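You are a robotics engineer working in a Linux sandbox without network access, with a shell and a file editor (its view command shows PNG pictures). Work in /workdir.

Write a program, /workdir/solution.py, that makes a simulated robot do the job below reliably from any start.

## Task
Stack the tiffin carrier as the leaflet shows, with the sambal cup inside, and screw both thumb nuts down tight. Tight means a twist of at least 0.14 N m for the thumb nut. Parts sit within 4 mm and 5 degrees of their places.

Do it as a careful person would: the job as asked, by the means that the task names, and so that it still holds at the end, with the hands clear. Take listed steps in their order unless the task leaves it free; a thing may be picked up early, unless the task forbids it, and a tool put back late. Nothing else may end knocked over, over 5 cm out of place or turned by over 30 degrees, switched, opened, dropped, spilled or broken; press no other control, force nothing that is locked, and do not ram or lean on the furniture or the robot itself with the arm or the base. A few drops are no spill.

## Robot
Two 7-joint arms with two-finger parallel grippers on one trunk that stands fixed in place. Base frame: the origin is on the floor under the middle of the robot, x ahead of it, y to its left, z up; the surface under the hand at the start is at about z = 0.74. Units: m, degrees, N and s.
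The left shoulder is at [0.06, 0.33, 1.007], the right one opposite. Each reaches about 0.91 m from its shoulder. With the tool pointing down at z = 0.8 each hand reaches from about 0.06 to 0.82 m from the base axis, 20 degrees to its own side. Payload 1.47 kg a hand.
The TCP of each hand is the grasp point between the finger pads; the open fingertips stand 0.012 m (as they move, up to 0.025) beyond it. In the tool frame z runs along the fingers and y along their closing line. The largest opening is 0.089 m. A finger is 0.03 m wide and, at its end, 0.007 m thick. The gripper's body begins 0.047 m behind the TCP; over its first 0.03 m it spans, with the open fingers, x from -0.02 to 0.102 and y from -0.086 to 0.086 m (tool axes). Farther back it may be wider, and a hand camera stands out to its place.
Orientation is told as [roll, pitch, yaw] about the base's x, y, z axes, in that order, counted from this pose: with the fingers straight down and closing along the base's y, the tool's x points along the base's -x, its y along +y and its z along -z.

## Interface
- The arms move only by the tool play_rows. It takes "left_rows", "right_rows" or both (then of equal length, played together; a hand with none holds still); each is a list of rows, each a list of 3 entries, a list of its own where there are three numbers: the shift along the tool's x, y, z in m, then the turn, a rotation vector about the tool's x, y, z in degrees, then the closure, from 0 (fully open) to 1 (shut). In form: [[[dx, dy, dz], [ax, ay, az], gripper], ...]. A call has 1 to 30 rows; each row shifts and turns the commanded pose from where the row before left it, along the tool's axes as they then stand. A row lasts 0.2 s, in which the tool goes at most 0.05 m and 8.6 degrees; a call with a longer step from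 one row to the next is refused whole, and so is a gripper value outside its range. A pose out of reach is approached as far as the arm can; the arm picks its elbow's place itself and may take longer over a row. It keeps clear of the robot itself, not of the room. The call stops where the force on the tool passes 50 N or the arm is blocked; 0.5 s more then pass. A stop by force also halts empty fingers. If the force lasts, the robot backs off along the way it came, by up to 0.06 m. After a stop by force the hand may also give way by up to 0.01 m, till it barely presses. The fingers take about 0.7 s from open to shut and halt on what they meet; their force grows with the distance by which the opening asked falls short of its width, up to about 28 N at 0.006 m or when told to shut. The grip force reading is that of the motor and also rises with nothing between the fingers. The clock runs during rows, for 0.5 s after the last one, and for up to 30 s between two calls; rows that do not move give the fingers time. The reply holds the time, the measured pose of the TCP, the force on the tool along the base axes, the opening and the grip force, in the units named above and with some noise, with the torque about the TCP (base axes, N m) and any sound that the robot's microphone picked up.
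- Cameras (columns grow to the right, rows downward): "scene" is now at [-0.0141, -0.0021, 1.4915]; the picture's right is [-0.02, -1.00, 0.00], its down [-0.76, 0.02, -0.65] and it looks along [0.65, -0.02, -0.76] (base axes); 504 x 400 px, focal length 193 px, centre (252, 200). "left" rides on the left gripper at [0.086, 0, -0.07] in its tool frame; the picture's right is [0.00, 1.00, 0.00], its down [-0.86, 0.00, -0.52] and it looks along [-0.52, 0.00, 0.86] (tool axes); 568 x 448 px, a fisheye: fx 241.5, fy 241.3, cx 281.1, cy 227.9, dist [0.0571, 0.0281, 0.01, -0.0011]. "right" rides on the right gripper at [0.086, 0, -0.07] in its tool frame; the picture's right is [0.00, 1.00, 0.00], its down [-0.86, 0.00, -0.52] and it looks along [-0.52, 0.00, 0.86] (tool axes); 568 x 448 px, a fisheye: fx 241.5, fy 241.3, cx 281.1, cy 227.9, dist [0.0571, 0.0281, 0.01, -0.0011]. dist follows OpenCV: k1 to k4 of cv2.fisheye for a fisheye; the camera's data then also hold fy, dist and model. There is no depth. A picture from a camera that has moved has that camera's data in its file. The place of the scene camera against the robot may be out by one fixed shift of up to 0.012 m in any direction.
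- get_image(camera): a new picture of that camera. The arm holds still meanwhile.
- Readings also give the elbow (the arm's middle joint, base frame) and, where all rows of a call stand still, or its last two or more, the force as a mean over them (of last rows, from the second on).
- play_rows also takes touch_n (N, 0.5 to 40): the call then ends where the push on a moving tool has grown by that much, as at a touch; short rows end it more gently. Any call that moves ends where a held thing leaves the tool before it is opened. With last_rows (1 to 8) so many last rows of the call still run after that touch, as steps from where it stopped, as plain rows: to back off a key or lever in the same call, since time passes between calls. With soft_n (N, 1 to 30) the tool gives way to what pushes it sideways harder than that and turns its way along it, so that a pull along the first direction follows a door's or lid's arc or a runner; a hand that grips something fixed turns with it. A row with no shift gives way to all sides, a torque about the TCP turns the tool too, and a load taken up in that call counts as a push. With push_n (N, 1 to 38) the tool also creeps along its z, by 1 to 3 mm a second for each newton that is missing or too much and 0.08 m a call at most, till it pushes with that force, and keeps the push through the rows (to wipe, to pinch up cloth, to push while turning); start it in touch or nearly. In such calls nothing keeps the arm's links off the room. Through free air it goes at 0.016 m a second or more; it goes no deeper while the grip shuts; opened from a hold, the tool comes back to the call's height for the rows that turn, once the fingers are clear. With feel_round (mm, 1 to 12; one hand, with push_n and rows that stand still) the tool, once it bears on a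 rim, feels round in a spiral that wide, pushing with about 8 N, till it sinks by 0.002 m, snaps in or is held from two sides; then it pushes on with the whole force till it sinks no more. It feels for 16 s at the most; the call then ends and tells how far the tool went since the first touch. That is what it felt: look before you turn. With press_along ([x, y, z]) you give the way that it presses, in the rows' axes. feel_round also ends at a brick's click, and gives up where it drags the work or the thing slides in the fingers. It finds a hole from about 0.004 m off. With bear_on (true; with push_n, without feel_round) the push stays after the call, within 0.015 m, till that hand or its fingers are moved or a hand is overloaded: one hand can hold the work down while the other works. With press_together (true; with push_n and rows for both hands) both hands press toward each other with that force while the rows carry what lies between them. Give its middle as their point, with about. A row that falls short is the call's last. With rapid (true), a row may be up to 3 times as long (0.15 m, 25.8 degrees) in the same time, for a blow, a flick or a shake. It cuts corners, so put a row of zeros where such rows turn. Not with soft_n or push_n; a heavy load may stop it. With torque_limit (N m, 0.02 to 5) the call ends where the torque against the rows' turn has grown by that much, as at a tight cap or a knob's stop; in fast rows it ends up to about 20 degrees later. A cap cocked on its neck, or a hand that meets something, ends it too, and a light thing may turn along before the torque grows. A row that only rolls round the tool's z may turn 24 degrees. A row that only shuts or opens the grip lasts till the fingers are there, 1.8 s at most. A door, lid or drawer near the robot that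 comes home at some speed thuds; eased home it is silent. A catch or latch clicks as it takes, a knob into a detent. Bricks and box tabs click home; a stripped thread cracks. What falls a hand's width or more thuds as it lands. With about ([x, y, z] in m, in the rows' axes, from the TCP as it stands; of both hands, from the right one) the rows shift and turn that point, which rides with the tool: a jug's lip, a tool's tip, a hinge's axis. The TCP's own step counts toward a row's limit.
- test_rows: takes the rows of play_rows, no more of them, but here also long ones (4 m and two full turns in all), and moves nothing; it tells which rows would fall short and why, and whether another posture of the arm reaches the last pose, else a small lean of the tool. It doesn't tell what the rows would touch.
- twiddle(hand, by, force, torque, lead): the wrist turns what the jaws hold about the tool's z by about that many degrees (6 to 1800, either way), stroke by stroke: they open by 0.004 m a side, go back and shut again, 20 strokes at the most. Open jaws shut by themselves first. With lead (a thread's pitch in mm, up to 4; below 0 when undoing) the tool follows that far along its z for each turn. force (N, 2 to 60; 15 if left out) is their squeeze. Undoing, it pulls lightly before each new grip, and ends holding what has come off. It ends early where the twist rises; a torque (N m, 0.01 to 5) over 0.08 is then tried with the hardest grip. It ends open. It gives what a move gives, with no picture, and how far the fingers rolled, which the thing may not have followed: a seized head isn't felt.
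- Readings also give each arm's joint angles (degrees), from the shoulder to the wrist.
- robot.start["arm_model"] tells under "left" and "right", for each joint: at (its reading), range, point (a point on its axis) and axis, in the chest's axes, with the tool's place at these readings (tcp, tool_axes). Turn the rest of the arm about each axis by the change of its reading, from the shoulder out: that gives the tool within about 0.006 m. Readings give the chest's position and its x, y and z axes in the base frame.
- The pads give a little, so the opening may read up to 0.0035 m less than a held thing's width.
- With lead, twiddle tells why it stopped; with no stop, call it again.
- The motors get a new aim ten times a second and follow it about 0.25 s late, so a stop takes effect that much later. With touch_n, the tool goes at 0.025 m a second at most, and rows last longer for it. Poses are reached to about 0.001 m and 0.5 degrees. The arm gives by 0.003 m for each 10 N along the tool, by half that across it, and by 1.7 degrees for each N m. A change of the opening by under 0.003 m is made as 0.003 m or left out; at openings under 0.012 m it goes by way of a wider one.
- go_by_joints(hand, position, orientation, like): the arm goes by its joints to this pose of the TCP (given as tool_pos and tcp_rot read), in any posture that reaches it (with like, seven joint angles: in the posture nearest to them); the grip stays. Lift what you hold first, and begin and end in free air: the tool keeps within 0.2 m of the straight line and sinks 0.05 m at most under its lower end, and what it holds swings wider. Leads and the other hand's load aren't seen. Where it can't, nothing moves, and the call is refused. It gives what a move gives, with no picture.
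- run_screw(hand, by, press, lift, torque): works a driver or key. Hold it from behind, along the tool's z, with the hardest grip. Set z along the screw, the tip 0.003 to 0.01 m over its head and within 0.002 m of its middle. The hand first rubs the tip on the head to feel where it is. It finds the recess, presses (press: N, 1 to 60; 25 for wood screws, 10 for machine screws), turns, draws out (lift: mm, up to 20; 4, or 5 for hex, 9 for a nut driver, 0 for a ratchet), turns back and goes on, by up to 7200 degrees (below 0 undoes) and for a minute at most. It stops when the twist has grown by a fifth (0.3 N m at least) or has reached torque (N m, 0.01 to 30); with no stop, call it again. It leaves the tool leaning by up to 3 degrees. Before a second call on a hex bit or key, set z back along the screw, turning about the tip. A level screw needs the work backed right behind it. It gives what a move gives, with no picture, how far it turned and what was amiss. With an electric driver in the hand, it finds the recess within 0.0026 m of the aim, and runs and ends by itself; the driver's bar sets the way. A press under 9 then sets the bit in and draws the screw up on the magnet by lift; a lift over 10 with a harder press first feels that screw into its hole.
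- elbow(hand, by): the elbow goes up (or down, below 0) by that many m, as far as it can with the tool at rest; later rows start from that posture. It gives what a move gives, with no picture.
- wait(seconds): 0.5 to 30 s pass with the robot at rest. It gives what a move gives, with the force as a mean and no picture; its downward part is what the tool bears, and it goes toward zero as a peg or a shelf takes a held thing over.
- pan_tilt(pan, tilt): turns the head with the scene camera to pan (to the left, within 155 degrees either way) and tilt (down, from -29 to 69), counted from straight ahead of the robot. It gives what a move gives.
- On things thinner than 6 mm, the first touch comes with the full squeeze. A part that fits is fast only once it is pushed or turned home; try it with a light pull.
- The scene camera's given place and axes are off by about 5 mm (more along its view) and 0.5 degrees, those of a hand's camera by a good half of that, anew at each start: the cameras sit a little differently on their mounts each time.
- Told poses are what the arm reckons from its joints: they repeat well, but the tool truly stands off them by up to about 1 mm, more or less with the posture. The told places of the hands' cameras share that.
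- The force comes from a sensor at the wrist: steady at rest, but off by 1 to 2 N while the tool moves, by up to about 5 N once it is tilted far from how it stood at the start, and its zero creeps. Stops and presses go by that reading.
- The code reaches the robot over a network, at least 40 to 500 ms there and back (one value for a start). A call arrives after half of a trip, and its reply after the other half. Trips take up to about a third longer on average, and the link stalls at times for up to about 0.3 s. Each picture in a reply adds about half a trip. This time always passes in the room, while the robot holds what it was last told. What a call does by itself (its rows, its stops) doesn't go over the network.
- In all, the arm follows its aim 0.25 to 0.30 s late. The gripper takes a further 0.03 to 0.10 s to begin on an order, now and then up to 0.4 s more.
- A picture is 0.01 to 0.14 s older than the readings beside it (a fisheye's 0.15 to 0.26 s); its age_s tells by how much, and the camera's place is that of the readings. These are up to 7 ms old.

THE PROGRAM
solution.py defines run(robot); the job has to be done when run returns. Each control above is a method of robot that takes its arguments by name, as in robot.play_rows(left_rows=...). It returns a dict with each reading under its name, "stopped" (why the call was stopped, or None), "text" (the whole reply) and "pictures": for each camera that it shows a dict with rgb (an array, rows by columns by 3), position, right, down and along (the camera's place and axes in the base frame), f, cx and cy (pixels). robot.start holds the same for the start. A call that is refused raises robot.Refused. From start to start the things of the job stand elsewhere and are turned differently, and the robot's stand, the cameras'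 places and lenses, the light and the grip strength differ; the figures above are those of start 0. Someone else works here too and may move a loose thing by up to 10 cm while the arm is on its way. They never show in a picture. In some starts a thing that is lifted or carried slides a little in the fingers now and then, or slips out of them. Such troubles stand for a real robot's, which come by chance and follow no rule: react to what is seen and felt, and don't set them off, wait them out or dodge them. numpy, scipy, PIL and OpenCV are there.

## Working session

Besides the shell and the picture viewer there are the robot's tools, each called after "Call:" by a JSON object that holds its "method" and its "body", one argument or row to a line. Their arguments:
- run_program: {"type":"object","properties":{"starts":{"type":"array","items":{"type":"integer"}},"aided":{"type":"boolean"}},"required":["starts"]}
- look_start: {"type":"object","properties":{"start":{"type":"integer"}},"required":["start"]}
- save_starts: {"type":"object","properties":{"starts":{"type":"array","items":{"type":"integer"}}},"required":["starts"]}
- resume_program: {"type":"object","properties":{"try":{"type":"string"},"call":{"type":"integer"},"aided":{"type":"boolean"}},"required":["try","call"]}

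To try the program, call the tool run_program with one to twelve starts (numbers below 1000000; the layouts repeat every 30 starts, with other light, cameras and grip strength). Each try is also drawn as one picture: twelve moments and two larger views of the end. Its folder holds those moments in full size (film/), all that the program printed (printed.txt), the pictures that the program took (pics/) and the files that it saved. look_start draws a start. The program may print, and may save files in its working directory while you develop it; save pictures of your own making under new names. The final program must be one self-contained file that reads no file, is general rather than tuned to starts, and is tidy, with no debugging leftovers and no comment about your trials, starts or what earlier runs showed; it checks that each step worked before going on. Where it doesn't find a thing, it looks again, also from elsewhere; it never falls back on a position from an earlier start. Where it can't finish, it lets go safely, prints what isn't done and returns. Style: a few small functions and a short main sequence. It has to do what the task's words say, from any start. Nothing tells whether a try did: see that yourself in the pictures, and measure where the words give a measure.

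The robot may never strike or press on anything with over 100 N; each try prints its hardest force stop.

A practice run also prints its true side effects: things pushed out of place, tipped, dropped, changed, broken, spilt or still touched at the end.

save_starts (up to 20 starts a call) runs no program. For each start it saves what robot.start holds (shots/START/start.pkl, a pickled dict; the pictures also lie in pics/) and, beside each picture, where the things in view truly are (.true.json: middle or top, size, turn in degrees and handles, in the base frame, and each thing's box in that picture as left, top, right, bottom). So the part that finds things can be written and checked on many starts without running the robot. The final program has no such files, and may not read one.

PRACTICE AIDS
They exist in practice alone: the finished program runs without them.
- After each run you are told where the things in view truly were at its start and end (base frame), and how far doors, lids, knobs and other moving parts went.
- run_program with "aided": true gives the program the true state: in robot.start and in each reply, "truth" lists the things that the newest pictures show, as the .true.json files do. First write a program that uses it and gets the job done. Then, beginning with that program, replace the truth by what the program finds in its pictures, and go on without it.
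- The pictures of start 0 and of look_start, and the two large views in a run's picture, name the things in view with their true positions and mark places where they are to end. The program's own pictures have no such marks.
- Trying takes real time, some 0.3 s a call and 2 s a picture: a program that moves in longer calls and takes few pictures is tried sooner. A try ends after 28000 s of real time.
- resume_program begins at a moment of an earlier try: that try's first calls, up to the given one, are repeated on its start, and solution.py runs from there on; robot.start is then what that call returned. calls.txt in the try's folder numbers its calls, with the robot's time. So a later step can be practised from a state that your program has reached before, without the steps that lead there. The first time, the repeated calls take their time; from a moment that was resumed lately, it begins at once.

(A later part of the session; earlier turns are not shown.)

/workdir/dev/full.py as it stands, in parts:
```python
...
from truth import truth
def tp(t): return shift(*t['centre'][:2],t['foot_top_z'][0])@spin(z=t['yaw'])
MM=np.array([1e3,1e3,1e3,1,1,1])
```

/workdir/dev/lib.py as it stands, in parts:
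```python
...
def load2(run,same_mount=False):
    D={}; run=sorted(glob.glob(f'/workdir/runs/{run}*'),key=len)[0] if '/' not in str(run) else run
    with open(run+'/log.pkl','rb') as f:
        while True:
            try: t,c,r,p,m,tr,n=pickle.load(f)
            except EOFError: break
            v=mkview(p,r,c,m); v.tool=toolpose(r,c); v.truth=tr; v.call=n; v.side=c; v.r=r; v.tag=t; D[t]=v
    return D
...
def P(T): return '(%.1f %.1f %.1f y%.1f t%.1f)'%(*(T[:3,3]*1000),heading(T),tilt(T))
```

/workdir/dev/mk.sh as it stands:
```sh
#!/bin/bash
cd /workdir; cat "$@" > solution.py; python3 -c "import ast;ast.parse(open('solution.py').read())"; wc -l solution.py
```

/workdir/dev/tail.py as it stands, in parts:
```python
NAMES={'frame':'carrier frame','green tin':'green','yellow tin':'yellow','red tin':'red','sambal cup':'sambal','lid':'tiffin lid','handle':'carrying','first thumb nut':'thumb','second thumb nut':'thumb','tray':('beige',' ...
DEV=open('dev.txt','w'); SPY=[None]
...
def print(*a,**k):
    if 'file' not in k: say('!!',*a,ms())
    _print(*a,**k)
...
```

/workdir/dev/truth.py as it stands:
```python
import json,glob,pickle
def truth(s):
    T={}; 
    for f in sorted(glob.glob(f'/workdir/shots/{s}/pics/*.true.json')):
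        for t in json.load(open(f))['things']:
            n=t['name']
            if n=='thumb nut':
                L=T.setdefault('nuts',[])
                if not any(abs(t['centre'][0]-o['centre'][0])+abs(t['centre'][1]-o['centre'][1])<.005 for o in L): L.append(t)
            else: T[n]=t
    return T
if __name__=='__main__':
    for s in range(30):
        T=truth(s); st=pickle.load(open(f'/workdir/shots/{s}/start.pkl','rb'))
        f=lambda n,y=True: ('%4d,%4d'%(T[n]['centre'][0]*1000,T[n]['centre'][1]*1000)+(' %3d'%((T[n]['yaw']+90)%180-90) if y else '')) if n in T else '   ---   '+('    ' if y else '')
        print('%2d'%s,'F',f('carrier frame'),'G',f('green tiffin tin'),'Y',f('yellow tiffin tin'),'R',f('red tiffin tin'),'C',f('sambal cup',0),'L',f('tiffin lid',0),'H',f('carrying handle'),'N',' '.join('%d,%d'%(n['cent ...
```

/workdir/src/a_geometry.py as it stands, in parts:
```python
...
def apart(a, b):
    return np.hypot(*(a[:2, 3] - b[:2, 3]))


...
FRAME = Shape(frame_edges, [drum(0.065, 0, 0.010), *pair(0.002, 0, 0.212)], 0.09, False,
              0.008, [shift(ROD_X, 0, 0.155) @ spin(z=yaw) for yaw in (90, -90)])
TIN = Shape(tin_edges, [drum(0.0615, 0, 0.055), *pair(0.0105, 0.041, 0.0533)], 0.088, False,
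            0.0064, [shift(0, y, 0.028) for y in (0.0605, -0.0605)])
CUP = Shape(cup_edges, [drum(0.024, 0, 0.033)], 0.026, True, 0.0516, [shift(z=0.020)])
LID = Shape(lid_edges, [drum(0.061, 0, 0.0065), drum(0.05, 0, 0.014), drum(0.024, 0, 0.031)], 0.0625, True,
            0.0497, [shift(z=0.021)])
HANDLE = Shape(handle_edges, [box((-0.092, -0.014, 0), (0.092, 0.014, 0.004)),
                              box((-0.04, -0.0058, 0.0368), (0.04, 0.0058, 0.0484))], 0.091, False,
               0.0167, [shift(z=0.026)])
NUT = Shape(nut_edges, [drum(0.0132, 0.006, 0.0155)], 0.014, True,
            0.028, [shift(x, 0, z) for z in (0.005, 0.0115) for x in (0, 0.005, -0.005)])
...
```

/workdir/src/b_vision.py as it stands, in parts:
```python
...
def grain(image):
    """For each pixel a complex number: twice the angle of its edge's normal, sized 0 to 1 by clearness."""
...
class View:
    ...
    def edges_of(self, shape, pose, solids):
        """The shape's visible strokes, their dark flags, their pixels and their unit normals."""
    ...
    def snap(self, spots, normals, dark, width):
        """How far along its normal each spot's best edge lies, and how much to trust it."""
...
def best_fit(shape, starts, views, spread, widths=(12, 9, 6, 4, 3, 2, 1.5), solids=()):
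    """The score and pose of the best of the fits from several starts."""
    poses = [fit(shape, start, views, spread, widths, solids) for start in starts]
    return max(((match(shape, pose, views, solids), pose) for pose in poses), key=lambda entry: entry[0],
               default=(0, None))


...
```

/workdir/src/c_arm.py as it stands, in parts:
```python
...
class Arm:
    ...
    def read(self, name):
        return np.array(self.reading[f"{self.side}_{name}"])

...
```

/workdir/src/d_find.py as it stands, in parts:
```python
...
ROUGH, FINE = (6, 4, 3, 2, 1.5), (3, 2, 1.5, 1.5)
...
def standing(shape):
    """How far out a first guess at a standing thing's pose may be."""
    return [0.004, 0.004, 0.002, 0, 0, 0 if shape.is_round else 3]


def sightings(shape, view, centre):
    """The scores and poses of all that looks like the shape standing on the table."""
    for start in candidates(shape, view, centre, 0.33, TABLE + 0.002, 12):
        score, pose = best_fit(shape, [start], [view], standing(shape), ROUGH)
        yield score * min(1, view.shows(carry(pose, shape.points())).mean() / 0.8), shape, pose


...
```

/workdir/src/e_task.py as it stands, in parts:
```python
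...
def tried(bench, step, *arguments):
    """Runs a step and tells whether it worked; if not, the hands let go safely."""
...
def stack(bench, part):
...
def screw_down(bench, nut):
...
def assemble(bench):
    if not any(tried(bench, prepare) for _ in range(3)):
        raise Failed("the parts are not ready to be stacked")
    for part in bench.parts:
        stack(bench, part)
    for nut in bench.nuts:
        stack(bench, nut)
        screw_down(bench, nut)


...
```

```bash
cd /workdir/dev && cat full.py; cat > t32.py <<'EOF'
from full import *
SH={'green':TIN,'yellow':TIN,'red':TIN,'sambal':CUP,'tiffin lid':LID,'carrying':HANDLE,'thumb':NUT,'carrier frame':FRAME}
def marks(shape,pose,view):
    _, dark, spots, normals = view.edges_of(shape, pose, ())
    if not len(spots): return None
    column, row = np.round(spots).astype(int).T
    agree = (view.grain[row, column] * (normals @ [1, -1j]) ** 2).real
    offset, trust = view.snap(spots, normals, dark, 2)
    m=np.where((abs(offset) < 1.2) & (trust > 0), agree, np.minimum(agree, 0))
    return m,view.glare[row,column]
def sc(m,b): return '/'.join('%.2f'%(m[~b].sum()/max((~b).sum()+w*b.sum(),40)) for w in (0,.25,.5,1))+'(%d%%)'%(100*b.mean())
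D=load2('028_start43')
for k,v in D.items():
    if v.side!='left' or not ('search' in k or 'take' in k): continue
    o=[]
    for t in v.truth:
        sh=next((s for n,s in SH.items() if t['name'].startswith(n)),None)
        if sh is None or t['centre'][1]<0.05 or t['foot_top_z'][0]>.75: continue
        s,p=best_fit(sh,[tp(t)],[v],standing(sh),ROUGH)
        r=marks(sh,p,v)
        if r is None or len(r[0])<30: continue
        o.append('%s %s e%.1f'%(t['name'][:5],sc(*r),apart(p,tp(t))*1e3))
    print(k,' | '.join(o))
    if 'search' in k:
        S=sorted(sightings(CUP,v,(0.56,v.tool[1,3])),key=lambda e:-e[0])[:3]
        print('     cups:',' | '.join('%.2f %s %s'%(s,P(p)[:14],sc(*marks(CUP,p,v))) for s,_,p in S if marks(CUP,p,v)))
EOF
python3 t32.py 2>&1 | cut -c1-260
```

```text
from lib import *
for f in ('c_arm','d_find','e_task'): exec(open(f'/workdir/src/{f}.py').read())
from truth import truth
def tp(t): return shift(*t['centre'][:2],t['foot_top_z'][0])@spin(z=t['yaw'])
MM=np.array([1e3,1e3,1e3,1,1,1])
0search yello 0.74/0.73/0.73/0.72(1%) e2.8 | red t 0.54/0.52/0.49/0.46(14%) e3.7 | samba 0.35/0.29/0.25/0.20(43%) e0.1 | thumb 0.75/0.75/0.75/0.75(0%) e3.9 | thumb 0.05/0.05/0.04/0.03(72%) e1.2
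     cups: 0.81 (712.5 190.9 7 0.81/0.76/0.71/0.62(23%) | 0.50 (561.9 375.5 7 0.50/0.39/0.33/0.24(51%) | 0.37 (594.3 261.1 7 0.37/0.30/0.26/0.20(46%)
2search yello 0.74/0.74/0.74/0.74(0%) e2.5 | red t 0.61/0.59/0.57/0.53(12%) e2.9 | samba 0.43/0.38/0.34/0.28(35%) e1.9 | thumb 0.71/0.71/0.71/0.71(0%) e3.2 | thumb 0.77/0.77/0.77/0.77(0%) e2.8
     cups: 0.82 (716.0 186.7 7 0.82/0.76/0.71/0.63(23%) | 0.50 (577.1 132.7 7 0.50/0.42/0.37/0.30(40%) | 0.42 (593.9 260.7 7 0.42/0.38/0.34/0.29(31%)
4take yello 0.77/0.77/0.77/0.77(0%) e4.3 | red t 0.77/0.75/0.73/0.70(8%) e4.8 | samba 0.60/0.60/0.60/0.60(0%) e3.5 | thumb 0.74/0.74/0.74/0.74(0%) e4.7 | thumb 0.78/0.78/0.78/0.78(0%) e3.8
5take yello 0.83/0.83/0.83/0.83(0%) e4.5 | red t 0.77/0.76/0.75/0.73(4%) e4.9 | samba 0.73/0.73/0.73/0.73(0%) e2.9 | thumb 0.74/0.74/0.74/0.74(0%) e4.7 | thumb 0.80/0.80/0.80/0.80(0%) e3.6
20take yello 0.60/0.54/0.50/0.43(28%) e2.2 | red t 0.65/0.62/0.59/0.55(15%) e3.6 | samba 0.49/0.48/0.48/0.47(2%) e2.3 | thumb 0.78/0.78/0.78/0.78(0%) e0.7 | thumb 0.73/0.73/0.73/0.73(0%) e2.0
21take yello 0.61/0.57/0.53/0.47(22%) e1.1 | red t 0.54/0.54/0.54/0.54(0%) e2.3 | thumb 0.61/0.61/0.61/0.61(0%) e2.4 | thumb 0.68/0.68/0.68/0.68(0%) e3.8
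26take red t 0.74/0.71/0.69/0.65(11%) e0.2 | samba 0.85/0.85/0.85/0.85(0%) e2.2 | thumb 0.76/0.76/0.76/0.76(0%) e2.1 | thumb 0.76/0.76/0.76/0.76(0%) e0.3
27take red t 0.75/0.74/0.72/0.69(8%) e0.4 | thumb 0.73/0.73/0.73/0.73(0%) e3.6 | thumb 0.51/0.51/0.51/0.51(0%) e2.4
32take samba 0.67/0.56/0.48/0.37(44%) e4.4 | thumb 0.79/0.79/0.79/0.79(0%) e1.1
33take samba 0.89/0.70/0.58/0.43(52%) e1.1 | thumb 0.55/0.55/0.55/0.55(0%) e2.0
36search samba 0.47/0.43/0.40/0.34(27%) e4.9 | thumb 0.86/0.86/0.86/0.86(0%) e1.8 | thumb 0.77/0.77/0.77/0.77(0%) e1.6
     cups: 0.52 (770.8 394.2 7 0.52/0.40/0.32/0.24(54%) | 0.50 (575.9 152.1 7 0.50/0.45/0.41/0.35(28%) | 0.44 (590.7 264.4 7 0.44/0.40/0.37/0.32(27%)
38take samba 0.52/0.51/0.49/0.47(9%) e3.4 | thumb 0.79/0.79/0.79/0.79(0%) e0.6 | thumb 0.74/0.74/0.74/0.74(0%) e1.7
39take samba 0.62/0.62/0.62/0.62(0%) e1.3 | thumb 0.59/0.59/0.59/0.59(0%) e3.1
42search samba 0.42/0.36/0.32/0.26(39%) e4.8 | thumb 0.60/0.52/0.46/0.38(37%) e1.1 | thumb 0.75/0.75/0.75/0.75(0%) e2.2
     cups: 0.56 (566.9 151.0 7 0.56/0.48/0.42/0.34(40%) | 0.46 (590.0 264.5 7 0.46/0.40/0.35/0.29(36%) | 0.45 (401.6 405.5 7 0.45/0.40/0.36/0.30(34%)
44search samba 0.46/0.36/0.30/0.22(53%) e4.5 | thumb 0.63/0.63/0.63/0.63(0%) e2.1 | thumb 0.82/0.82/0.82/0.82(0%) e1.0
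     cups: 0.54 (775.0 385.9 7 0.54/0.42/0.34/0.25(53%) | 0.49 (579.3 144.7 7 0.49/0.44/0.40/0.33(32%) | 0.48 (575.8 376.4 7 0.48/0.42/0.36/0.29(39%)
46take samba 0.52/0.51/0.50/0.48(7%) e3.2 | thumb 0.78/0.78/0.78/0.78(0%) e1.1
47take 
50search samba 0.33/0.27/0.23/0.18(47%) e3.2 | thumb 0.78/0.78/0.78/0.78(0%) e1.5 | thumb 0.55/0.46/0.39/0.30(45%) e0.4
     cups: 0.49 (606.3 -60.7 7 0.49/0.45/0.41/0.34(30%) | 0.44 (265.0 175.0 7 0.44/0.39/0.35/0.29(33%) | 0.40 (588.4 260.4 7 0.40/0.33/0.28/0.22(46%)
52search samba 0.42/0.34/0.28/0.21(48%) e2.4 | thumb 0.79/0.79/0.79/0.79(0%) e1.8 | thumb 0.73/0.73/0.73/0.73(0%) e0.2
     cups: 0.60 (583.3 -38.0 7 0.60/0.47/0.38/0.28(53%) | 0.44 (891.1 322.9 7 0.44/0.40/0.37/0.32(27%) | 0.41 (590.8 258.2 7 0.41/0.33/0.28/0.22(47%)
54search samba 0.47/0.43/0.40/0.34(28%) e4.5 | thumb 0.85/0.85/0.85/0.85(0%) e1.4 | thumb 0.77/0.77/0.77/0.77(0%) e1.5
     cups: 0.47 (575.3 152.5 7 0.47/0.43/0.39/0.34(28%) | 0.43 (590.5 263.9 7 0.43/0.39/0.36/0.31(26%) | 0.36 (574.4 189.5 7 0.36/0.31/0.27/0.22(40%)
58search samba 0.51/0.46/0.42/0.35(31%) e5.6 | thumb 0.71/0.67/0.63/0.56(22%) e1.5 | thumb 0.77/0.77/0.77/0.77(0%) e2.3
     cups: 0.49 (567.1 150.7 7 0.49/0.44/0.40/0.34(30%) | 0.44 (588.4 264.0 7 0.44/0.40/0.36/0.31(30%) | 0.41 (581.4 271.4 7 0.41/0.38/0.35/0.30(26%)
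60search samba 0.45/0.36/0.30/0.23(49%) e4.4 | thumb 0.87/0.87/0.87/0.87(0%) e1.5 | thumb 0.81/0.81/0.81/0.81(0%) e0.8
     cups: 0.52 (579.9 144.0 7 0.52/0.46/0.42/0.35(33%) | 0.44 (592.6 264.1 7 0.44/0.36/0.30/0.23(48%) | 0.42 (576.4 376.5 7 0.42/0.37/0.33/0.27(36%)
62search samba 0.39/0.30/0.24/0.17(55%) e5.1 | thumb 0.75/0.75/0.75/0.75(0%) e2.1 | thumb 0.46/0.38/0.32/0.24(46%) e0.2
     cups: 0.56 (606.2 -61.0 7 0.56/0.50/0.45/0.38(31%) | 0.43 (264.6 175.1 7 0.43/0.38/0.34/0.29(32%) | 0.41 (558.7 370.8 7 0.41/0.34/0.28/0.22(46%)
64take samba 0.58/0.46/0.38/0.28(51%) e3.9 | thumb 0.70/0.70/0.70/0.70(0%) e0.9 | thumb 0.84/0.84/0.84/0.84(0%) e1.5
65take samba 0.51/0.48/0.46/0.41(19%) e1.0 | thumb 0.81/0.81/0.81/0.81(0%) e1.8 | thumb 0.80/0.80/0.80/0.80(0%) e1.8
86take thumb 0.76/0.76/0.76/0.76(0%) e0.7 | thumb 0.83/0.83/0.83/0.83(0%) e1.8
87take thumb 0.86/0.86/0.86/0.86(0%) e1.9 | thumb 0.67/0.67/0.67/0.67(0%) e3.9
```

```bash
cd /workdir && python3 - <<'EOF'
p='src/e_task.py'; s=open(p).read()
s=s.replace("""        stack(bench, nut)
        screw_down(bench, nut)
""","""        stack(bench, nut)
        tried(bench, screw_down, nut)
""")
open(p,'w').write(s)
EOF
dev/mk.sh src/*.py dev/harness.py dev/tail.py
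```

```text
1138 solution.py
```

Call:
{"method": "run_program", "body": {
  "starts": [239],
  "aided": true
}}

```text
start 239: the program ran to its end; ended at 962 s after 428 calls; force stops 0; side effects: none; picture: runs/029_start239/film.png
truly, at the start (base frame, m): carrier frame middle [0.654, 0.008, 0.847], turned 160.0 degrees; green tiffin tin middle [0.66, -0.368, 0.773], turned 0.0 degrees; yellow tiffin tin middle [0.651, 0.348, 0.773], turned -1.0 degrees; red tiffin tin middle [0.649, 0.198, 0.773], turned -1.0 degrees; sambal cup middle [0.53, 0.275, 0.761], turned 179.0 degrees; tiffin lid middle [0.685, -0.225, 0.76], turned 180.0 degrees; carrying handle middle [0.535, -0.28, 0.769], turned -90.0 degrees; thumb nut middle [0.521, 0.36, 0.752], turned 179.0 degrees; thumb nut middle [0.516, 0.169, 0.752], turned 120.0 degrees; beige tray middle [0.615, 0.274, 0.747], turned -91.0 degrees; cream tray middle [0.63, -0.3, 0.747], turned -90.0 degrees
truly, at the end (base frame, m): carrier frame middle [0.54, 0.03, 0.847], turned 161.0 degrees; green tiffin tin middle [0.539, 0.03, 0.774], turned -20.0 degrees; yellow tiffin tin middle [0.54, 0.031, 0.826], turned -20.0 degrees; red tiffin tin middle [0.541, 0.03, 0.878], turned -19.0 degrees; tiffin lid middle [0.541, 0.031, 0.917], turned -170.0 degrees; carrying handle middle [0.541, 0.03, 0.958], turned 161.0 degrees; thumb nut middle [0.613, 0.004, 0.946], turned 163.0 degrees; thumb nut middle [0.466, 0.056, 0.946], turned 132.0 degrees; beige tray middle [0.615, 0.274, 0.747], turned -91.0 degrees; cream tray middle [0.63, -0.3, 0.747], turned -90.0 degrees
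truly, parts that move: hall door lever turns from 0 (shut) to 40 (open) degrees: -0 at the start, -0 to -0 on the way, -0 at the end
The carrier is stacked and both thumb nuts are tight.
```

View /workdir/runs/029_start239/film.png

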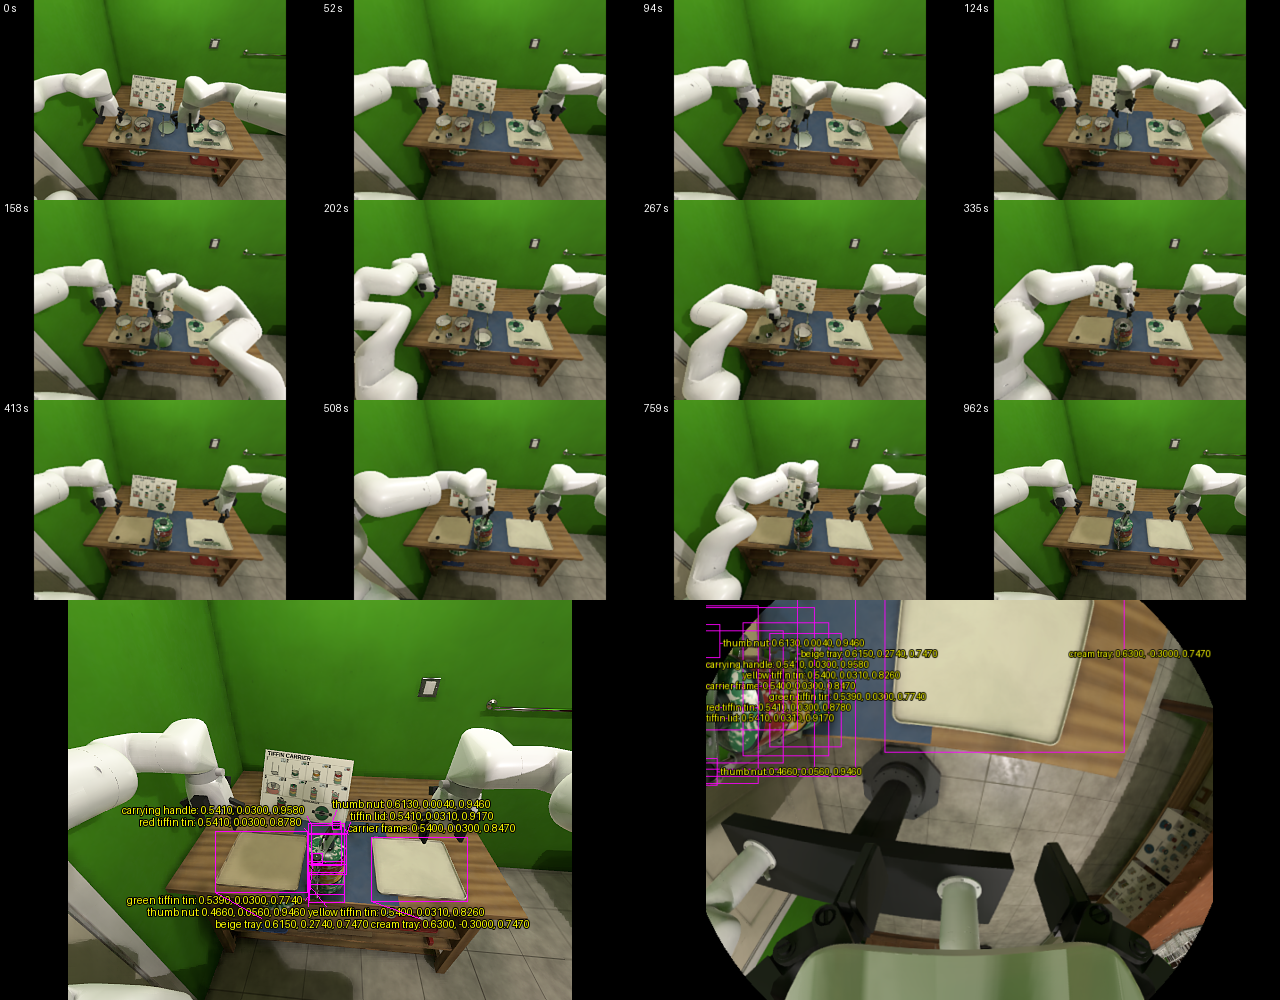

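```bash
cd /workdir && tail -32 runs/029_start239/dev.txt | cut -c1-170; grep -A1 twiddle runs/029_start239/trace.txt | cut -c1-420
```

```text
#262  see handle 47take (534.8 -280.7 744.0 y90.2 t0.0) err(-0.2 -0.7 0.0 y0.2) [0.85]
#268  took handle right (0.0 -0.0 51.0 y180.0 t0.0) 0.0168
#271  inhand 48hand [-0.5  0.2 -0.2  0.1  2.2 -0.2] err(-0.8 -1.1 -0.7 y-0.1) [0.66]
#276  inhand 49hand [ 0.6 -0.6 -3.3  0.2 -3.   0.3] err(1.2 -0.9 -0.7 y-0.0) [0.58]
#280  lower True [ 0.6 -0.2 -3.   0.2 -0.2  0.3] [-0.7  0.1  1.1]
#290  inspect 51insp right (541.5 29.9 740.0 y160.3 t0.0) err(1.5 -1.1 0.0 y0.3) [0.24, 0.49]
#290 seated handle [ 0.3 -0.2 -0.8 -0.2  0.   0.7] [0.6] t 452.0
#298  inspect 53insp left (540.4 30.0 740.0 y160.1 t0.0) err(0.4 -1.0 0.0 y0.1) [0.48, 0.41]
#301  see first thumb nut 54take (516.0 168.9 744.0 y-0.9 t0.0) err(0.0 -0.1 0.0 y0.0) [0.82]
#305  see first thumb nut 55take (516.1 168.4 744.0 y-0.8 t0.0) err(0.1 -0.6 0.0 y0.0) [0.8]
#311  took first thumb nut left (-3.0 1.7 29.5 y150.0 t8.0) 0.0279
#314  inhand 56hand [-0.4 -0.7  0.3 -0.1 -0.3 -0. ] err(0.4 -0.4 0.3 y0.0) [0.62]
#319  inhand 57hand [-0.2  0.2 -0.5  0.1 -0.2  0. ] err(0.7 -0.9 -0.0 y0.0) [0.59]
#323  lower True [-0.1 -0.3 -0.5  0.2 -0.  -0.1] [-0.7  0.2 -0.1]
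#333  inspect 59insp left (539.4 30.3 740.0 y160.3 t0.0) err(-0.6 -0.7 0.0 y0.3) [0.43, 0.49]
#333 seated first thumb nut [-0.9 -0.1 -1.   0.1 -0.3 -0. ] [0.54] t 514.2
#356  turned 0.198
#363  inspect 61insp left (538.4 30.0 740.0 y160.5 t0.0) err(0.4 -1.0 0.0 y-0.5) [0.44, 0.49]
#363 seated first thumb nut [-0.2 -0.5 -1.4 -0.9 -1.1  0. ] [0.49] t 708.3
#370  inspect 63insp left (538.8 31.0 740.0 y160.2 t0.0) err(0.8 -0.0 0.0 y-0.8) [0.46, 0.38]
#373  see second thumb nut 64take (521.2 360.3 744.0 y-0.8 t0.0) err(0.2 0.3 0.0 y0.0) [0.76]
#377  see second thumb nut 65take (521.6 359.6 744.0 y-0.6 t0.0) err(0.6 -0.4 0.0 y0.0) [0.79]
#382  took second thumb nut left (0.0 -0.0 29.7 y180.0 t0.0) 0.0279
#385  inhand 66hand [-0.5  1.3 -0.3  0.  -0.   0. ] err(0.6 0.0 0.1 y0.0) [0.68]
#390  inhand 67hand [ 0.9 -0.2  0.9 -0.  -0.3  0. ] err(1.0 -1.0 1.2 y0.0) [0.54]
#393  lower True [ 1.1 -0.5  0.3  0.   0.2  0.3] [-0.3 -0.4  0.7]
#403  inspect 69insp left (539.0 31.1 740.0 y160.2 t0.0) err(1.0 0.1 0.0 y-0.8) [0.43, 0.5]
#403 seated second thumb nut [-0.   0.  -0.8 -0.8 -0.5 -0. ] [0.54] t 768.5
#420  turned 0.1981083333333333
#427  inspect 71insp left (540.2 30.8 740.0 y160.3 t0.0) err(0.2 0.8 0.0 y-0.7) [0.42, 0.47]
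#427 seated second thumb nut [-0.1  0.1 -1.3 -0.9 -1.2 -0. ] [0.55] t 955.0
#428 !! The carrier is stacked and both thumb nuts are tight. []
341 twiddle l n=0 {'hand': 'left', 'by': 720, 'lead': 1.0, 'torque': 0.25, 'force': 15} t=576.9 p=[0.4665, 0.0564, 0.9711] r=[-0.2, -0.7, 100.0] F=[-0.3, -0.1, -0.1] T=[0.01, -0.05, 0.0] o=0.042 g=0.1 J=[16.0, 4.3, 18.7, 111.4, -2.2, 65.0, -44.3] e=[0.1239, 0.2939, 1.295] 
      | fingers rolled: 720.0 | strokes: 6
--
345 twiddle l n=0 {'hand': 'left', 'by': 720, 'lead': 1.0, 'torque': 0.25, 'force': 15} t=629.7 p=[0.4653, 0.0573, 0.97] r=[0.0, 0.8, 100.2] F=[-0.4, 0.2, 0.0] T=[-0.02, -0.07, 0.0] o=0.042 g=0.1 J=[15.9, 3.3, 18.2, 112.9, -0.5, 63.5, -45.5] e=[0.12, 0.2962, 1.2971] 
      | fingers rolled: 720.0 | strokes: 6
--
349 twiddle l n=0 {'hand': 'left', 'by': 720, 'lead': 1.0, 'torque': 0.25, 'force': 15} t=682.6 p=[0.4649, 0.0564, 0.9685] r=[-0.9, -0.7, 100.3] F=[-0.2, 0.2, 0.0] T=[-0.03, -0.03, 0.0] o=0.0416 g=0.1 J=[16.4, 3.7, 18.6, 112.6, -2.6, 63.8, -43.6] e=[0.1211, 0.295, 1.296] 
      | fingers rolled: 720.0 | strokes: 6
--
353 twiddle l n=0 {'hand': 'left', 'by': 720, 'lead': 1.0, 'torque': 0.25, 'force': 15} t=697.4 p=[0.4653, 0.0567, 0.9679] r=[0.4, 0.1, 86.5] F=[-0.5, 0.1, 0.3] T=[-0.02, -0.08, 0.0] o=0.0412 g=0.1 J=[15.5, 4.1, 18.9, 112.1, -1.1, 64.3, -58.7] e=[0.124, 0.2952, 1.2959] the twist at the wrist rose to the torque asked for
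      | fingers rolled: 10.0 | strokes: 2 | stopped: the twist at the wrist rose to the torque asked for
--
410 twiddle l n=0 {'hand': 'left', 'by': 720, 'lead': 1.0, 'torque': 0.25, 'force': 15} t=831.6 p=[0.6129, 0.0059, 0.9715] r=[0.0, 0.3, 99.4] F=[-0.7, 0.3, 0.2] T=[-0.04, -0.11, 0.0] o=0.042 g=0.1 J=[22.9, 36.0, 11.7, 66.7, -6.8, 77.8, -46.8] e=[0.253, 0.2371, 1.2141] 
      | fingers rolled: 720.0 | strokes: 6
--
413 twiddle l n=0 {'hand': 'left', 'by': 720, 'lead': 1.0, 'torque': 0.25, 'force': 15} t=883.9 p=[0.6132, 0.005, 0.9696] r=[0.4, -0.5, 99.8] F=[-0.8, 0.0, 0.1] T=[0.01, -0.11, 0.0] o=0.042 g=0.0 J=[21.8, 37.4, 14.2, 64.8, -8.9, 79.4, -45.4] e=[0.258, 0.237, 1.209] 
      | fingers rolled: 720.0 | strokes: 6
--
417 twiddle l n=0 {'hand': 'left', 'by': 720, 'lead': 1.0, 'torque': 0.25, 'force': 15} t=944.2 p=[0.6132, 0.0044, 0.9681] r=[-0.8, 0.7, 99.2] F=[-0.7, 0.0, -0.1] T=[0.01, -0.12, 0.0] o=0.042 g=0.2 J=[20.3, 35.6, 15.6, 68.6, -9.3, 75.9, -45.6] e=[0.2531, 0.2429, 1.2161] the twist at the wrist rose to the torque asked for
      | fingers rolled: 681.0 | strokes: 7 | stopped: the twist at the wrist rose to the torque asked for
```

Call:
{"method": "run_program", "body": {
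  "starts": [240,241,242,243,244,245,246,247,248,249,250,251],
  "aided": true
}}

```text
start 240: the program ran to its end; ended at 1159 s after 474 calls; force stops 0; side effects: none; picture: runs/030_start240/film.png
truly, at the start (base frame, m): carrier frame middle [0.552, -0.076, 0.847], turned -154.0 degrees; green tiffin tin middle [0.639, -0.425, 0.773], turned 5.0 degrees; yellow tiffin tin middle [0.594, 0.285, 0.773], turned 2.0 degrees; red tiffin tin middle [0.601, 0.135, 0.773], turned 2.0 degrees; sambal cup middle [0.478, 0.205, 0.761], turned -178.0 degrees; tiffin lid middle [0.666, -0.279, 0.76], turned -176.0 degrees; carrying handle middle [0.507, -0.348, 0.769], turned -85.0 degrees; thumb nut middle [0.464, 0.29, 0.752], turned -178.0 degrees; thumb nut middle [0.471, 0.12, 0.752], turned -178.0 degrees; cream tray middle [0.604, -0.36, 0.747], turned -85.0 degrees; beige tray middle [0.563, 0.209, 0.747], turned -88.0 degrees
truly, at the end (base frame, m): carrier frame middle [0.545, -0.073, 0.847], turned -129.0 degrees; green tiffin tin middle [0.546, -0.072, 0.774], turned 51.0 degrees; yellow tiffin tin middle [0.545, -0.072, 0.826], turned 51.0 degrees; red tiffin tin middle [0.545, -0.073, 0.878], turned 51.0 degrees; tiffin lid middle [0.545, -0.072, 0.917], turned -159.0 degrees; carrying handle middle [0.546, -0.072, 0.958], turned 51.0 degrees; thumb nut middle [0.594, -0.012, 0.946], turned -159.0 degrees; thumb nut middle [0.496, -0.133, 0.946], turned 15.0 degrees; beige tray middle [0.563, 0.209, 0.747], turned -88.0 degrees; cream tray middle [0.604, -0.36, 0.747], turned -85.0 degrees; tiffin leaflet middle [0.854, 0.261, 0.873], turned -87.0 degrees
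Trouble: the fingers do not close on the lid
Trouble: the lid does not sit in its place
The carrier is stacked and both thumb nuts are tight.

start 241: the program ran to its end; ended at 1016 s after 470 calls; force stops 0; side effects: none; picture: runs/030_start241/film.png
truly, at the start (base frame, m): carrier frame middle [0.586, -0.065, 0.847], turned 20.0 degrees; green tiffin tin middle [0.634, -0.421, 0.773], turned 4.0 degrees; yellow tiffin tin middle [0.605, 0.286, 0.773], turned 0.0 degrees; red tiffin tin middle [0.605, 0.136, 0.773], turned 0.0 degrees; sambal cup middle [0.485, 0.212, 0.761], turned 180.0 degrees; tiffin lid middle [0.648, -0.277, 0.76], turned -176.0 degrees; carrying handle middle [0.503, -0.343, 0.769], turned -86.0 degrees; thumb nut middle [0.476, 0.297, 0.752], turned 180.0 degrees; thumb nut middle [0.475, 0.127, 0.752], turned 180.0 degrees; beige tray middle [0.57, 0.211, 0.747], turned -90.0 degrees
truly, at the end (base frame, m): carrier frame middle [0.568, -0.051, 0.847], turned 55.0 degrees; green tiffin tin middle [0.568, -0.049, 0.774], turned 55.0 degrees; yellow tiffin tin middle [0.569, -0.05, 0.826], turned 55.0 degrees; red tiffin tin middle [0.568, -0.05, 0.878], turned 54.0 degrees; tiffin lid middle [0.569, -0.049, 0.917], turned -156.0 degrees; carrying handle middle [0.568, -0.049, 0.958], turned 54.0 degrees; thumb nut middle [0.613, 0.013, 0.946], turned -155.0 degrees; thumb nut middle [0.523, -0.114, 0.946], turned 87.0 degrees; beige tray middle [0.57, 0.211, 0.747], turned -90.0 degrees; cream tray middle [0.599, -0.356, 0.747], turned -86.0 degrees
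truly, parts that move: hall door lever turns from 0 (shut) to 40 (open) degrees: -0 at the start, -0 to -0 on the way, -0 at the end
Trouble: the fingers do not close on the lid
Trouble: the lid does not sit in its place
The carrier is stacked and both thumb nuts are tight.

start 242: the program ran to its end; ended at 928 s after 428 calls; force stops 0; side effects: none; picture: runs/030_start242/film.png
truly, at the start (base frame, m): carrier frame middle [0.666, 0.022, 0.847], turned 170.0 degrees; green tiffin tin middle [0.727, -0.316, 0.773], turned 3.0 degrees; yellow tiffin tin middle [0.708, 0.386, 0.773], turned 3.0 degrees; red tiffin tin middle [0.717, 0.236, 0.773], turned 3.0 degrees; sambal cup middle [0.592, 0.304, 0.761], turned -177.0 degrees; tiffin lid middle [0.745, -0.172, 0.76], turned -177.0 degrees; carrying handle middle [0.598, -0.234, 0.769], turned -87.0 degrees; thumb nut middle [0.577, 0.388, 0.752], turned -177.0 degrees; thumb nut middle [0.584, 0.185, 0.752], turned 31.0 degrees; beige tray middle [0.677, 0.309, 0.747], turned -87.0 degrees; hall door lever middle [0.189, 0.672, 1.021], turned to -0.0 degrees (shut 0.0, open 40.0)
truly, at the end (base frame, m): carrier frame middle [0.591, 0.024, 0.847], turned -142.0 degrees; green tiffin tin middle [0.592, 0.024, 0.774], turned 38.0 degrees; yellow tiffin tin middle [0.592, 0.023, 0.826], turned 38.0 degrees; red tiffin tin middle [0.592, 0.023, 0.878], turned 38.0 degrees; tiffin lid middle [0.592, 0.023, 0.917], turned -176.0 degrees; carrying handle middle [0.591, 0.024, 0.958], turned -142.0 degrees; thumb nut middle [0.652, 0.072, 0.946], turned -171.0 degrees; thumb nut middle [0.53, -0.025, 0.946], turned -52.0 degrees; beige tray middle [0.677, 0.309, 0.747],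 turned -87.0 degrees; cream tray middle [0.694, -0.249, 0.747], turned -87.0 degrees
truly, parts that move: hall door lever turns from 0 (shut) to 40 (open) degrees: -0 at the start, -0 to -0 on the way, -0 at the end
The carrier is stacked and both thumb nuts are tight.

start 243: the program ran to its end; ended at 1119 s after 439 calls; force stops 0; side effects: none; picture: runs/030_start243/film.png
truly, at the start (base frame, m): carrier frame middle [0.649, -0.058, 0.847], turned 133.0 degrees; green tiffin tin middle [0.722, -0.415, 0.773], turned -4.0 degrees; yellow tiffin tin middle [0.712, 0.295, 0.773], turned 1.0 degrees; red tiffin tin middle [0.714, 0.145, 0.773], turned 1.0 degrees; sambal cup middle [0.593, 0.218, 0.761], turned -179.0 degrees; tiffin lid middle [0.755, -0.274, 0.76], turned 176.0 degrees; carrying handle middle [0.602, -0.32, 0.769], turned -94.0 degrees; thumb nut middle [0.582, 0.303, 0.752], turned -179.0 degrees; thumb nut middle [0.584, 0.133, 0.752], turned -179.0 degrees; beige tray middle [0.678, 0.219, 0.747], turned -89.0 degrees; hall door lever middle [0.189, 0.572, 1.021], turned to -0.0 degrees (shut 0.0, open 40.0)
truly, at the end (base frame, m): carrier frame middle [0.592, -0.021, 0.847], turned 48.0 degrees; green tiffin tin middle [0.592, -0.021, 0.774], turned 48.0 degrees; yellow tiffin tin middle [0.591, -0.022, 0.826], turned 47.0 degrees; red tiffin tin middle [0.592, -0.022, 0.878], turned 48.0 degrees; tiffin lid middle [0.592, -0.021, 0.917], turned -169.0 degrees; carrying handle middle [0.592, -0.021, 0.958], turned -133.0 degrees; thumb nut middle [0.539, -0.079, 0.946], turned -162.0 degrees; thumb nut middle [0.644, 0.036, 0.946], turned 99.0 degrees; beige tray middle [0.678, 0.219, 0.747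], turned -89.0 degrees; cream tray middle [0.696, -0.346, 0.747], turned -94.0 degrees; hall door lever middle [0.189, 0.572, 1.021], turned to -0.0 degrees (shut 0.0, open 40.0)
truly, parts that move: hall door lever turns from 0 (shut) to 40 (open) degrees: -0 at the start, -0 to -0 on the way, -0 at the end
The carrier is stacked and both thumb nuts are tight.

start 244: the program ran to its end; ended at 1114 s after 440 calls; force stops 0; side effects: none; picture: runs/030_start244/film.png
truly, at the start (base frame, m): carrier frame middle [0.696, -0.089, 0.847], turned 167.0 degrees; green tiffin tin middle [0.652, -0.421, 0.773], turned -5.0 degrees; yellow tiffin tin middle [0.66, 0.29, 0.773], turned -2.0 degrees; red tiffin tin middle [0.653, 0.14, 0.773], turned -2.0 degrees; sambal cup middle [0.537, 0.22, 0.761], turned 178.0 degrees; tiffin lid middle [0.688, -0.28, 0.76], turned 175.0 degrees; carrying handle middle [0.534, -0.323, 0.769], turned -95.0 degrees; thumb nut middle [0.53, 0.305, 0.752], turned 178.0 degrees; thumb nut middle [0.523, 0.135, 0.752], turned 178.0 degrees; beige tray middle [0.621, 0.216, 0.747], turned -92.0 degrees
truly, at the end (base frame, m): carrier frame middle [0.572, -0.041, 0.847], turned -133.0 degrees; green tiffin tin middle [0.573, -0.041, 0.774], turned 47.0 degrees; yellow tiffin tin middle [0.572, -0.04, 0.826], turned 47.0 degrees; red tiffin tin middle [0.573, -0.04, 0.878], turned 47.0 degrees; tiffin lid middle [0.572, -0.041, 0.917], turned -163.0 degrees; carrying handle middle [0.572, -0.04, 0.958], turned -133.0 degrees; thumb nut middle [0.518, -0.098, 0.946], turned -163.0 degrees; thumb nut middle [0.625, 0.016, 0.946], turned -162.0 degrees; beige tray middle [0.621, 0.216, 0.747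], turned -92.0 degrees; cream tray middle [0.628, -0.351, 0.747], turned -95.0 degrees
The carrier is stacked and both thumb nuts are tight.

start 245: the program ran to its end; ended at 1004 s after 462 calls; force stops 0; side effects: none; picture: runs/030_start245/film.png
truly, at the start (base frame, m): carrier frame middle [0.66, -0.015, 0.847], turned -77.0 degrees; green tiffin tin middle [0.695, -0.367, 0.773], turned 7.0 degrees; yellow tiffin tin middle [0.657, 0.349, 0.773], turned 1.0 degrees; red tiffin tin middle [0.659, 0.199, 0.773], turned 1.0 degrees; sambal cup middle [0.538, 0.273, 0.761], turned -179.0 degrees; tiffin lid middle [0.701, -0.222, 0.76], turned -173.0 degrees; carrying handle middle [0.559, -0.295, 0.769], turned -83.0 degrees; thumb nut middle [0.527, 0.358, 0.752], turned -179.0 degrees; thumb nut middle [0.537, 0.14, 0.752], turned -18.0 degrees; beige tray middle [0.623, 0.274, 0.747], turned -89.0 degrees
truly, at the end (base frame, m): carrier frame middle [0.614, 0.009, 0.847], turned -123.0 degrees; green tiffin tin middle [0.615, 0.01, 0.774], turned 57.0 degrees; yellow tiffin tin middle [0.614, 0.009, 0.826], turned 57.0 degrees; red tiffin tin middle [0.615, 0.01, 0.878], turned 57.0 degrees; tiffin lid middle [0.614, 0.011, 0.917], turned -153.0 degrees; carrying handle middle [0.614, 0.01, 0.958], turned 57.0 degrees; thumb nut middle [0.656, 0.075, 0.946], turned -149.0 degrees; thumb nut middle [0.571, -0.056, 0.946], turned 159.0 degrees; beige tray middle [0.623, 0.274, 0.747], turned -89.0 degrees; cream tray middle [0.656, -0.303, 0.747], turned -83.0 degrees
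Trouble: the second thumb nut is not where it was seen
Trouble: the second thumb nut does not sit in its place
The carrier is stacked and both thumb nuts are tight.

start 246: the program ran to its end; ended at 971 s after 466 calls; force stops 0; side effects: none; picture: runs/030_start246/film.png
truly, at the start (base frame, m): carrier frame middle [0.645, -0.113, 0.847], turned -139.0 degrees; green tiffin tin middle [0.71, -0.468, 0.773], turned 0.0 degrees; yellow tiffin tin middle [0.715, 0.245, 0.773], turned 0.0 degrees; red tiffin tin middle [0.715, 0.095, 0.773], turned 0.0 degrees; sambal cup middle [0.595, 0.17, 0.761], turned 180.0 degrees; tiffin lid middle [0.735, -0.325, 0.76], turned 180.0 degrees; carrying handle middle [0.585, -0.38, 0.769], turned -90.0 degrees; thumb nut middle [0.555, 0.337, 0.748], turned -103.0 degrees; thumb nut middle [0.585, 0.085, 0.752], turned 180.0 degrees; beige tray middle [0.68, 0.17, 0.747], turned -90.0 degrees; hall door lever middle [0.189, 0.522, 1.021], turned to -0.0 degrees (shut 0.0, open 40.0)
truly, at the end (base frame, m): carrier frame middle [0.584, -0.072, 0.847], turned -128.0 degrees; green tiffin tin middle [0.585, -0.071, 0.774], turned 52.0 degrees; yellow tiffin tin middle [0.585, -0.071, 0.826], turned 52.0 degrees; red tiffin tin middle [0.585, -0.071, 0.878], turned 52.0 degrees; tiffin lid middle [0.585, -0.07, 0.917], turned -158.0 degrees; carrying handle middle [0.585, -0.071, 0.958], turned 52.0 degrees; thumb nut middle [0.536, -0.133, 0.946], turned -112.0 degrees; thumb nut middle [0.631, -0.01, 0.946], turned -163.0 degrees; cream tray middle [0.68, -0.4, 0.747], turned -90.0 degrees; beige tray middle [0.68, 0.17, 0.747], turned -90.0 degrees; hall door lever middle [0.189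, 0.522, 1.021], turned to -0.0 degrees (shut 0.0, open 40.0)
truly, parts that move: hall door lever turns from 0 (shut) to 40 (open) degrees: -0 at the start, -0 to -0 on the way, -0 at the end
Trouble: the fingers do not close on the first thumb nut
Trouble: the first thumb nut does not sit in its place
The carrier is stacked and both thumb nuts are tight.

start 247: the program ran to its end; ended at 1030 s after 477 calls; force stops 0; side effects: none; picture: runs/030_start247/film.png
truly, at the start (base frame, m): carrier frame middle [0.634, -0.009, 0.847], turned 59.0 degrees; green tiffin tin middle [0.655, -0.37, 0.773], turned -3.0 degrees; yellow tiffin tin middle [0.665, 0.345, 0.773], turned 0.0 degrees; red tiffin tin middle [0.665, 0.195, 0.773], turned 0.0 degrees; sambal cup middle [0.545, 0.27, 0.761], turned 180.0 degrees; tiffin lid middle [0.687, -0.229, 0.76], turned 177.0 degrees; carrying handle middle [0.534, -0.276, 0.769], turned -93.0 degrees; thumb nut middle [0.515, 0.44, 0.748], turned -91.0 degrees; thumb nut middle [0.535, 0.185, 0.752], turned 180.0 degrees; beige tray middle [0.63, 0.27, 0.747], turned -90.0 degrees
truly, at the end (base frame, m): carrier frame middle [0.608, 0.004, 0.847], turned 57.0 degrees; green tiffin tin middle [0.609, 0.003, 0.774], turned 57.0 degrees; yellow tiffin tin middle [0.609, 0.004, 0.826], turned 57.0 degrees; red tiffin tin middle [0.609, 0.003, 0.878], turned 57.0 degrees; tiffin lid middle [0.609, 0.004, 0.917], turned -153.0 degrees; carrying handle middle [0.609, 0.004, 0.958], turned -123.0 degrees; thumb nut middle [0.566, -0.062, 0.946], turned 73.0 degrees; thumb nut middle [0.65, 0.069, 0.946], turned -151.0 degrees; cream tray middle [0.628, -0.301, 0.747], turned -93.0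 degrees; beige tray middle [0.63, 0.27, 0.747], turned -90.0 degrees
truly, parts that move: hall door lever turns from 0 (shut) to 40 (open) degrees: -0 at the start, -0 to -0 on the way, -0 at the end
The carrier is stacked and both thumb nuts are tight.

start 248: the program ran to its end; ended at 962 s after 433 calls; force stops 0; side effects: none; picture: runs/030_start248/film.png
truly, at the start (base frame, m): carrier frame middle [0.72, 0.084, 0.847], turned -164.0 degrees; green tiffin tin middle [0.739, -0.281, 0.773], turned 12.0 degrees; yellow tiffin tin middle [0.715, 0.445, 0.773], turned 0.0 degrees; red tiffin tin middle [0.715, 0.295, 0.773], turned 0.0 degrees; sambal cup middle [0.595, 0.37, 0.761], turned 180.0 degrees; tiffin lid middle [0.75, -0.125, 0.76], turned -180.0 degrees; carrying handle middle [0.6, -0.18, 0.769], turned -90.0 degrees; thumb nut middle [0.746, 0.537, 0.748], turned 69.0 degrees; thumb nut middle [0.585, 0.285, 0.752], turned 180.0 degrees; cream tray middle [0.695, -0.2, 0.747], turned -90.0 degrees; hall door lever middle [0.189, 0.722, 1.021], turned to -0.0 degrees (shut 0.0, open 40.0)
truly, at the end (base frame, m): carrier frame middle [0.599, 0.049, 0.847], turned -155.0 degrees; green tiffin tin middle [0.6, 0.049, 0.774], turned 25.0 degrees; yellow tiffin tin middle [0.6, 0.048, 0.826], turned 25.0 degrees; red tiffin tin middle [0.6, 0.048, 0.878], turned 25.0 degrees; tiffin lid middle [0.6, 0.049, 0.917], turned 175.0 degrees; carrying handle middle [0.599, 0.048, 0.958], turned -155.0 degrees; thumb nut middle [0.528, 0.016, 0.946], turned -26.0 degrees; thumb nut middle [0.67, 0.082, 0.946], turned -176.0 degrees; beige tray middle [0.68, 0.37, 0.747], turned -90.0 degrees; cream tray middle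 [0.695, -0.2, 0.747], turned -90.0 degrees
truly, parts that move: hall door lever turns from 0 (shut) to 40 (open) degrees: -0 at the start, -0 to -0 on the way, -0 at the end
The carrier is stacked and both thumb nuts are tight.

start 249: the program ran to its end; ended at 1051 s after 476 calls; force stops 0; side effects: none; picture: runs/030_start249/film.png
truly, at the start (base frame, m): carrier frame middle [0.695, -0.019, 0.847], turned 84.0 degrees; green tiffin tin middle [0.71, -0.368, 0.773], turned 0.0 degrees; yellow tiffin tin middle [0.713, 0.347, 0.773], turned -4.0 degrees; red tiffin tin middle [0.704, 0.197, 0.773], turned -4.0 degrees; sambal cup middle [0.589, 0.28, 0.761], turned 176.0 degrees; tiffin lid middle [0.735, -0.225, 0.76], turned 180.0 degrees; carrying handle middle [0.585, -0.28, 0.769], turned -90.0 degrees; thumb nut middle [0.584, 0.365, 0.752], turned 176.0 degrees; thumb nut middle [0.559, 0.183, 0.752], turned -29.0 degrees; beige tray middle [0.674, 0.274, 0.747], turned -94.0 degrees; cream tray middle [0.68, -0.3, 0.747], turned -90.0 degrees
truly, at the end (base frame, m): carrier frame middle [0.61, 0.001, 0.847], turned 63.0 degrees; green tiffin tin middle [0.611, 0.002, 0.774], turned 63.0 degrees; yellow tiffin tin middle [0.611, 0.002, 0.826], turned 63.0 degrees; red tiffin tin middle [0.611, 0.001, 0.878], turned 63.0 degrees; tiffin lid middle [0.611, 0.001, 0.917], turned -148.0 degrees; carrying handle middle [0.611, 0.002, 0.958], turned -117.0 degrees; thumb nut middle [0.645, 0.071, 0.946], turned -145.0 degrees; thumb nut middle [0.574, -0.068, 0.946], turned -112.0 degrees; beige tray middle [0.674, 0.274, 0.747], turned -94.0 degrees; cream tray middle [0.68, -0.3, 0.747], turned -90.0 degrees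; hall door lever middle [0.189, 0.622, 1.021], turned to -0.0 degrees (shut 0.0, open 40.0)
truly, parts that move: hall door lever turns from 0 (shut) to 40 (open) degrees: -0 at the start, -0 to -0 on the way, -0 at the end
Trouble: the green tin is not where it was seen
Trouble: the green tin does not sit in its place
The carrier is stacked and both thumb nuts are tight.

start 250: the program ran to its end; ended at 971 s after 446 calls; force stops 0; side effects: none; picture: runs/030_start250/film.png
truly, at the start (base frame, m): carrier frame middle [0.67, 0.019, 0.847], turned 180.0 degrees; green tiffin tin middle [0.666, -0.317, 0.773], turned -5.0 degrees; yellow tiffin tin middle [0.649, 0.384, 0.773], turned 2.0 degrees; red tiffin tin middle [0.654, 0.234, 0.773], turned 2.0 degrees; sambal cup middle [0.531, 0.305, 0.761], turned -178.0 degrees; tiffin lid middle [0.703, -0.176, 0.76], turned 175.0 degrees; carrying handle middle [0.549, -0.219, 0.769], turned -95.0 degrees; thumb nut middle [0.519, 0.39, 0.752], turned -178.0 degrees; thumb nut middle [0.524, 0.22, 0.752], turned -178.0 degrees; beige tray middle [0.616, 0.308, 0.747], turned -88.0 degrees; cream tray middle [0.642, -0.247, 0.747], turned -95.0 degrees
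truly, at the end (base frame, m): carrier frame middle [0.562, 0.057, 0.847], turned -173.0 degrees; green tiffin tin middle [0.563, 0.058, 0.774], turned 7.0 degrees; yellow tiffin tin middle [0.562, 0.058, 0.826], turned 7.0 degrees; red tiffin tin middle [0.563, 0.057, 0.878], turned 7.0 degrees; tiffin lid middle [0.563, 0.058, 0.917], turned -176.0 degrees; carrying handle middle [0.563, 0.057, 0.958], turned -173.0 degrees; thumb nut middle [0.485, 0.048, 0.946], turned 170.0 degrees; thumb nut middle [0.64, 0.066, 0.946], turned -173.0 degrees; beige tray middle [0.616, 0.308, 0.747], turned -88.0 degrees; cream tray middle [0.642, -0.247, 0.747], turned -95.0 degrees
The carrier is stacked and both thumb nuts are tight.

start 251: the program ran to its end; ended at 986 s after 441 calls; force stops 0; side effects: none; picture: runs/030_start251/film.png
truly, at the start (base frame, m): carrier frame middle [0.733, 0.019, 0.847], turned -96.0 degrees; green tiffin tin middle [0.711, -0.324, 0.773], turned 5.0 degrees; yellow tiffin tin middle [0.702, 0.392, 0.773], turned 3.0 degrees; red tiffin tin middle [0.71, 0.243, 0.773], turned 3.0 degrees; sambal cup middle [0.586, 0.311, 0.761], turned -177.0 degrees; tiffin lid middle [0.725, -0.18, 0.76], turned -175.0 degrees; carrying handle middle [0.58, -0.247, 0.769], turned -85.0 degrees; thumb nut middle [0.703, 0.484, 0.748], turned -177.0 degrees; thumb nut middle [0.581, 0.225, 0.752], turned -177.0 degrees; beige tray middle [0.671, 0.316, 0.747], turned -87.0 degrees
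truly, at the end (base frame, m): carrier frame middle [0.596, 0.02, 0.847], turned -103.0 degrees; green tiffin tin middle [0.597, 0.02, 0.774], turned 77.0 degrees; yellow tiffin tin middle [0.596, 0.021, 0.826], turned 76.0 degrees; red tiffin tin middle [0.596, 0.02, 0.878], turned -104.0 degrees; tiffin lid middle [0.596, 0.02, 0.917], turned -134.0 degrees; carrying handle middle [0.596, 0.02, 0.958], turned -104.0 degrees; thumb nut middle [0.578, -0.056, 0.946], turned 8.0 degrees; thumb nut middle [0.614, 0.096, 0.946], turned 107.0 degrees; beige tray middle [0.671, 0.316, 0.747], turned -87.0 degrees; cream tray middle [0.676, -0.259, 0.747], turned -85.0 degrees
The carrier is stacked and both thumb nuts are tight.
```

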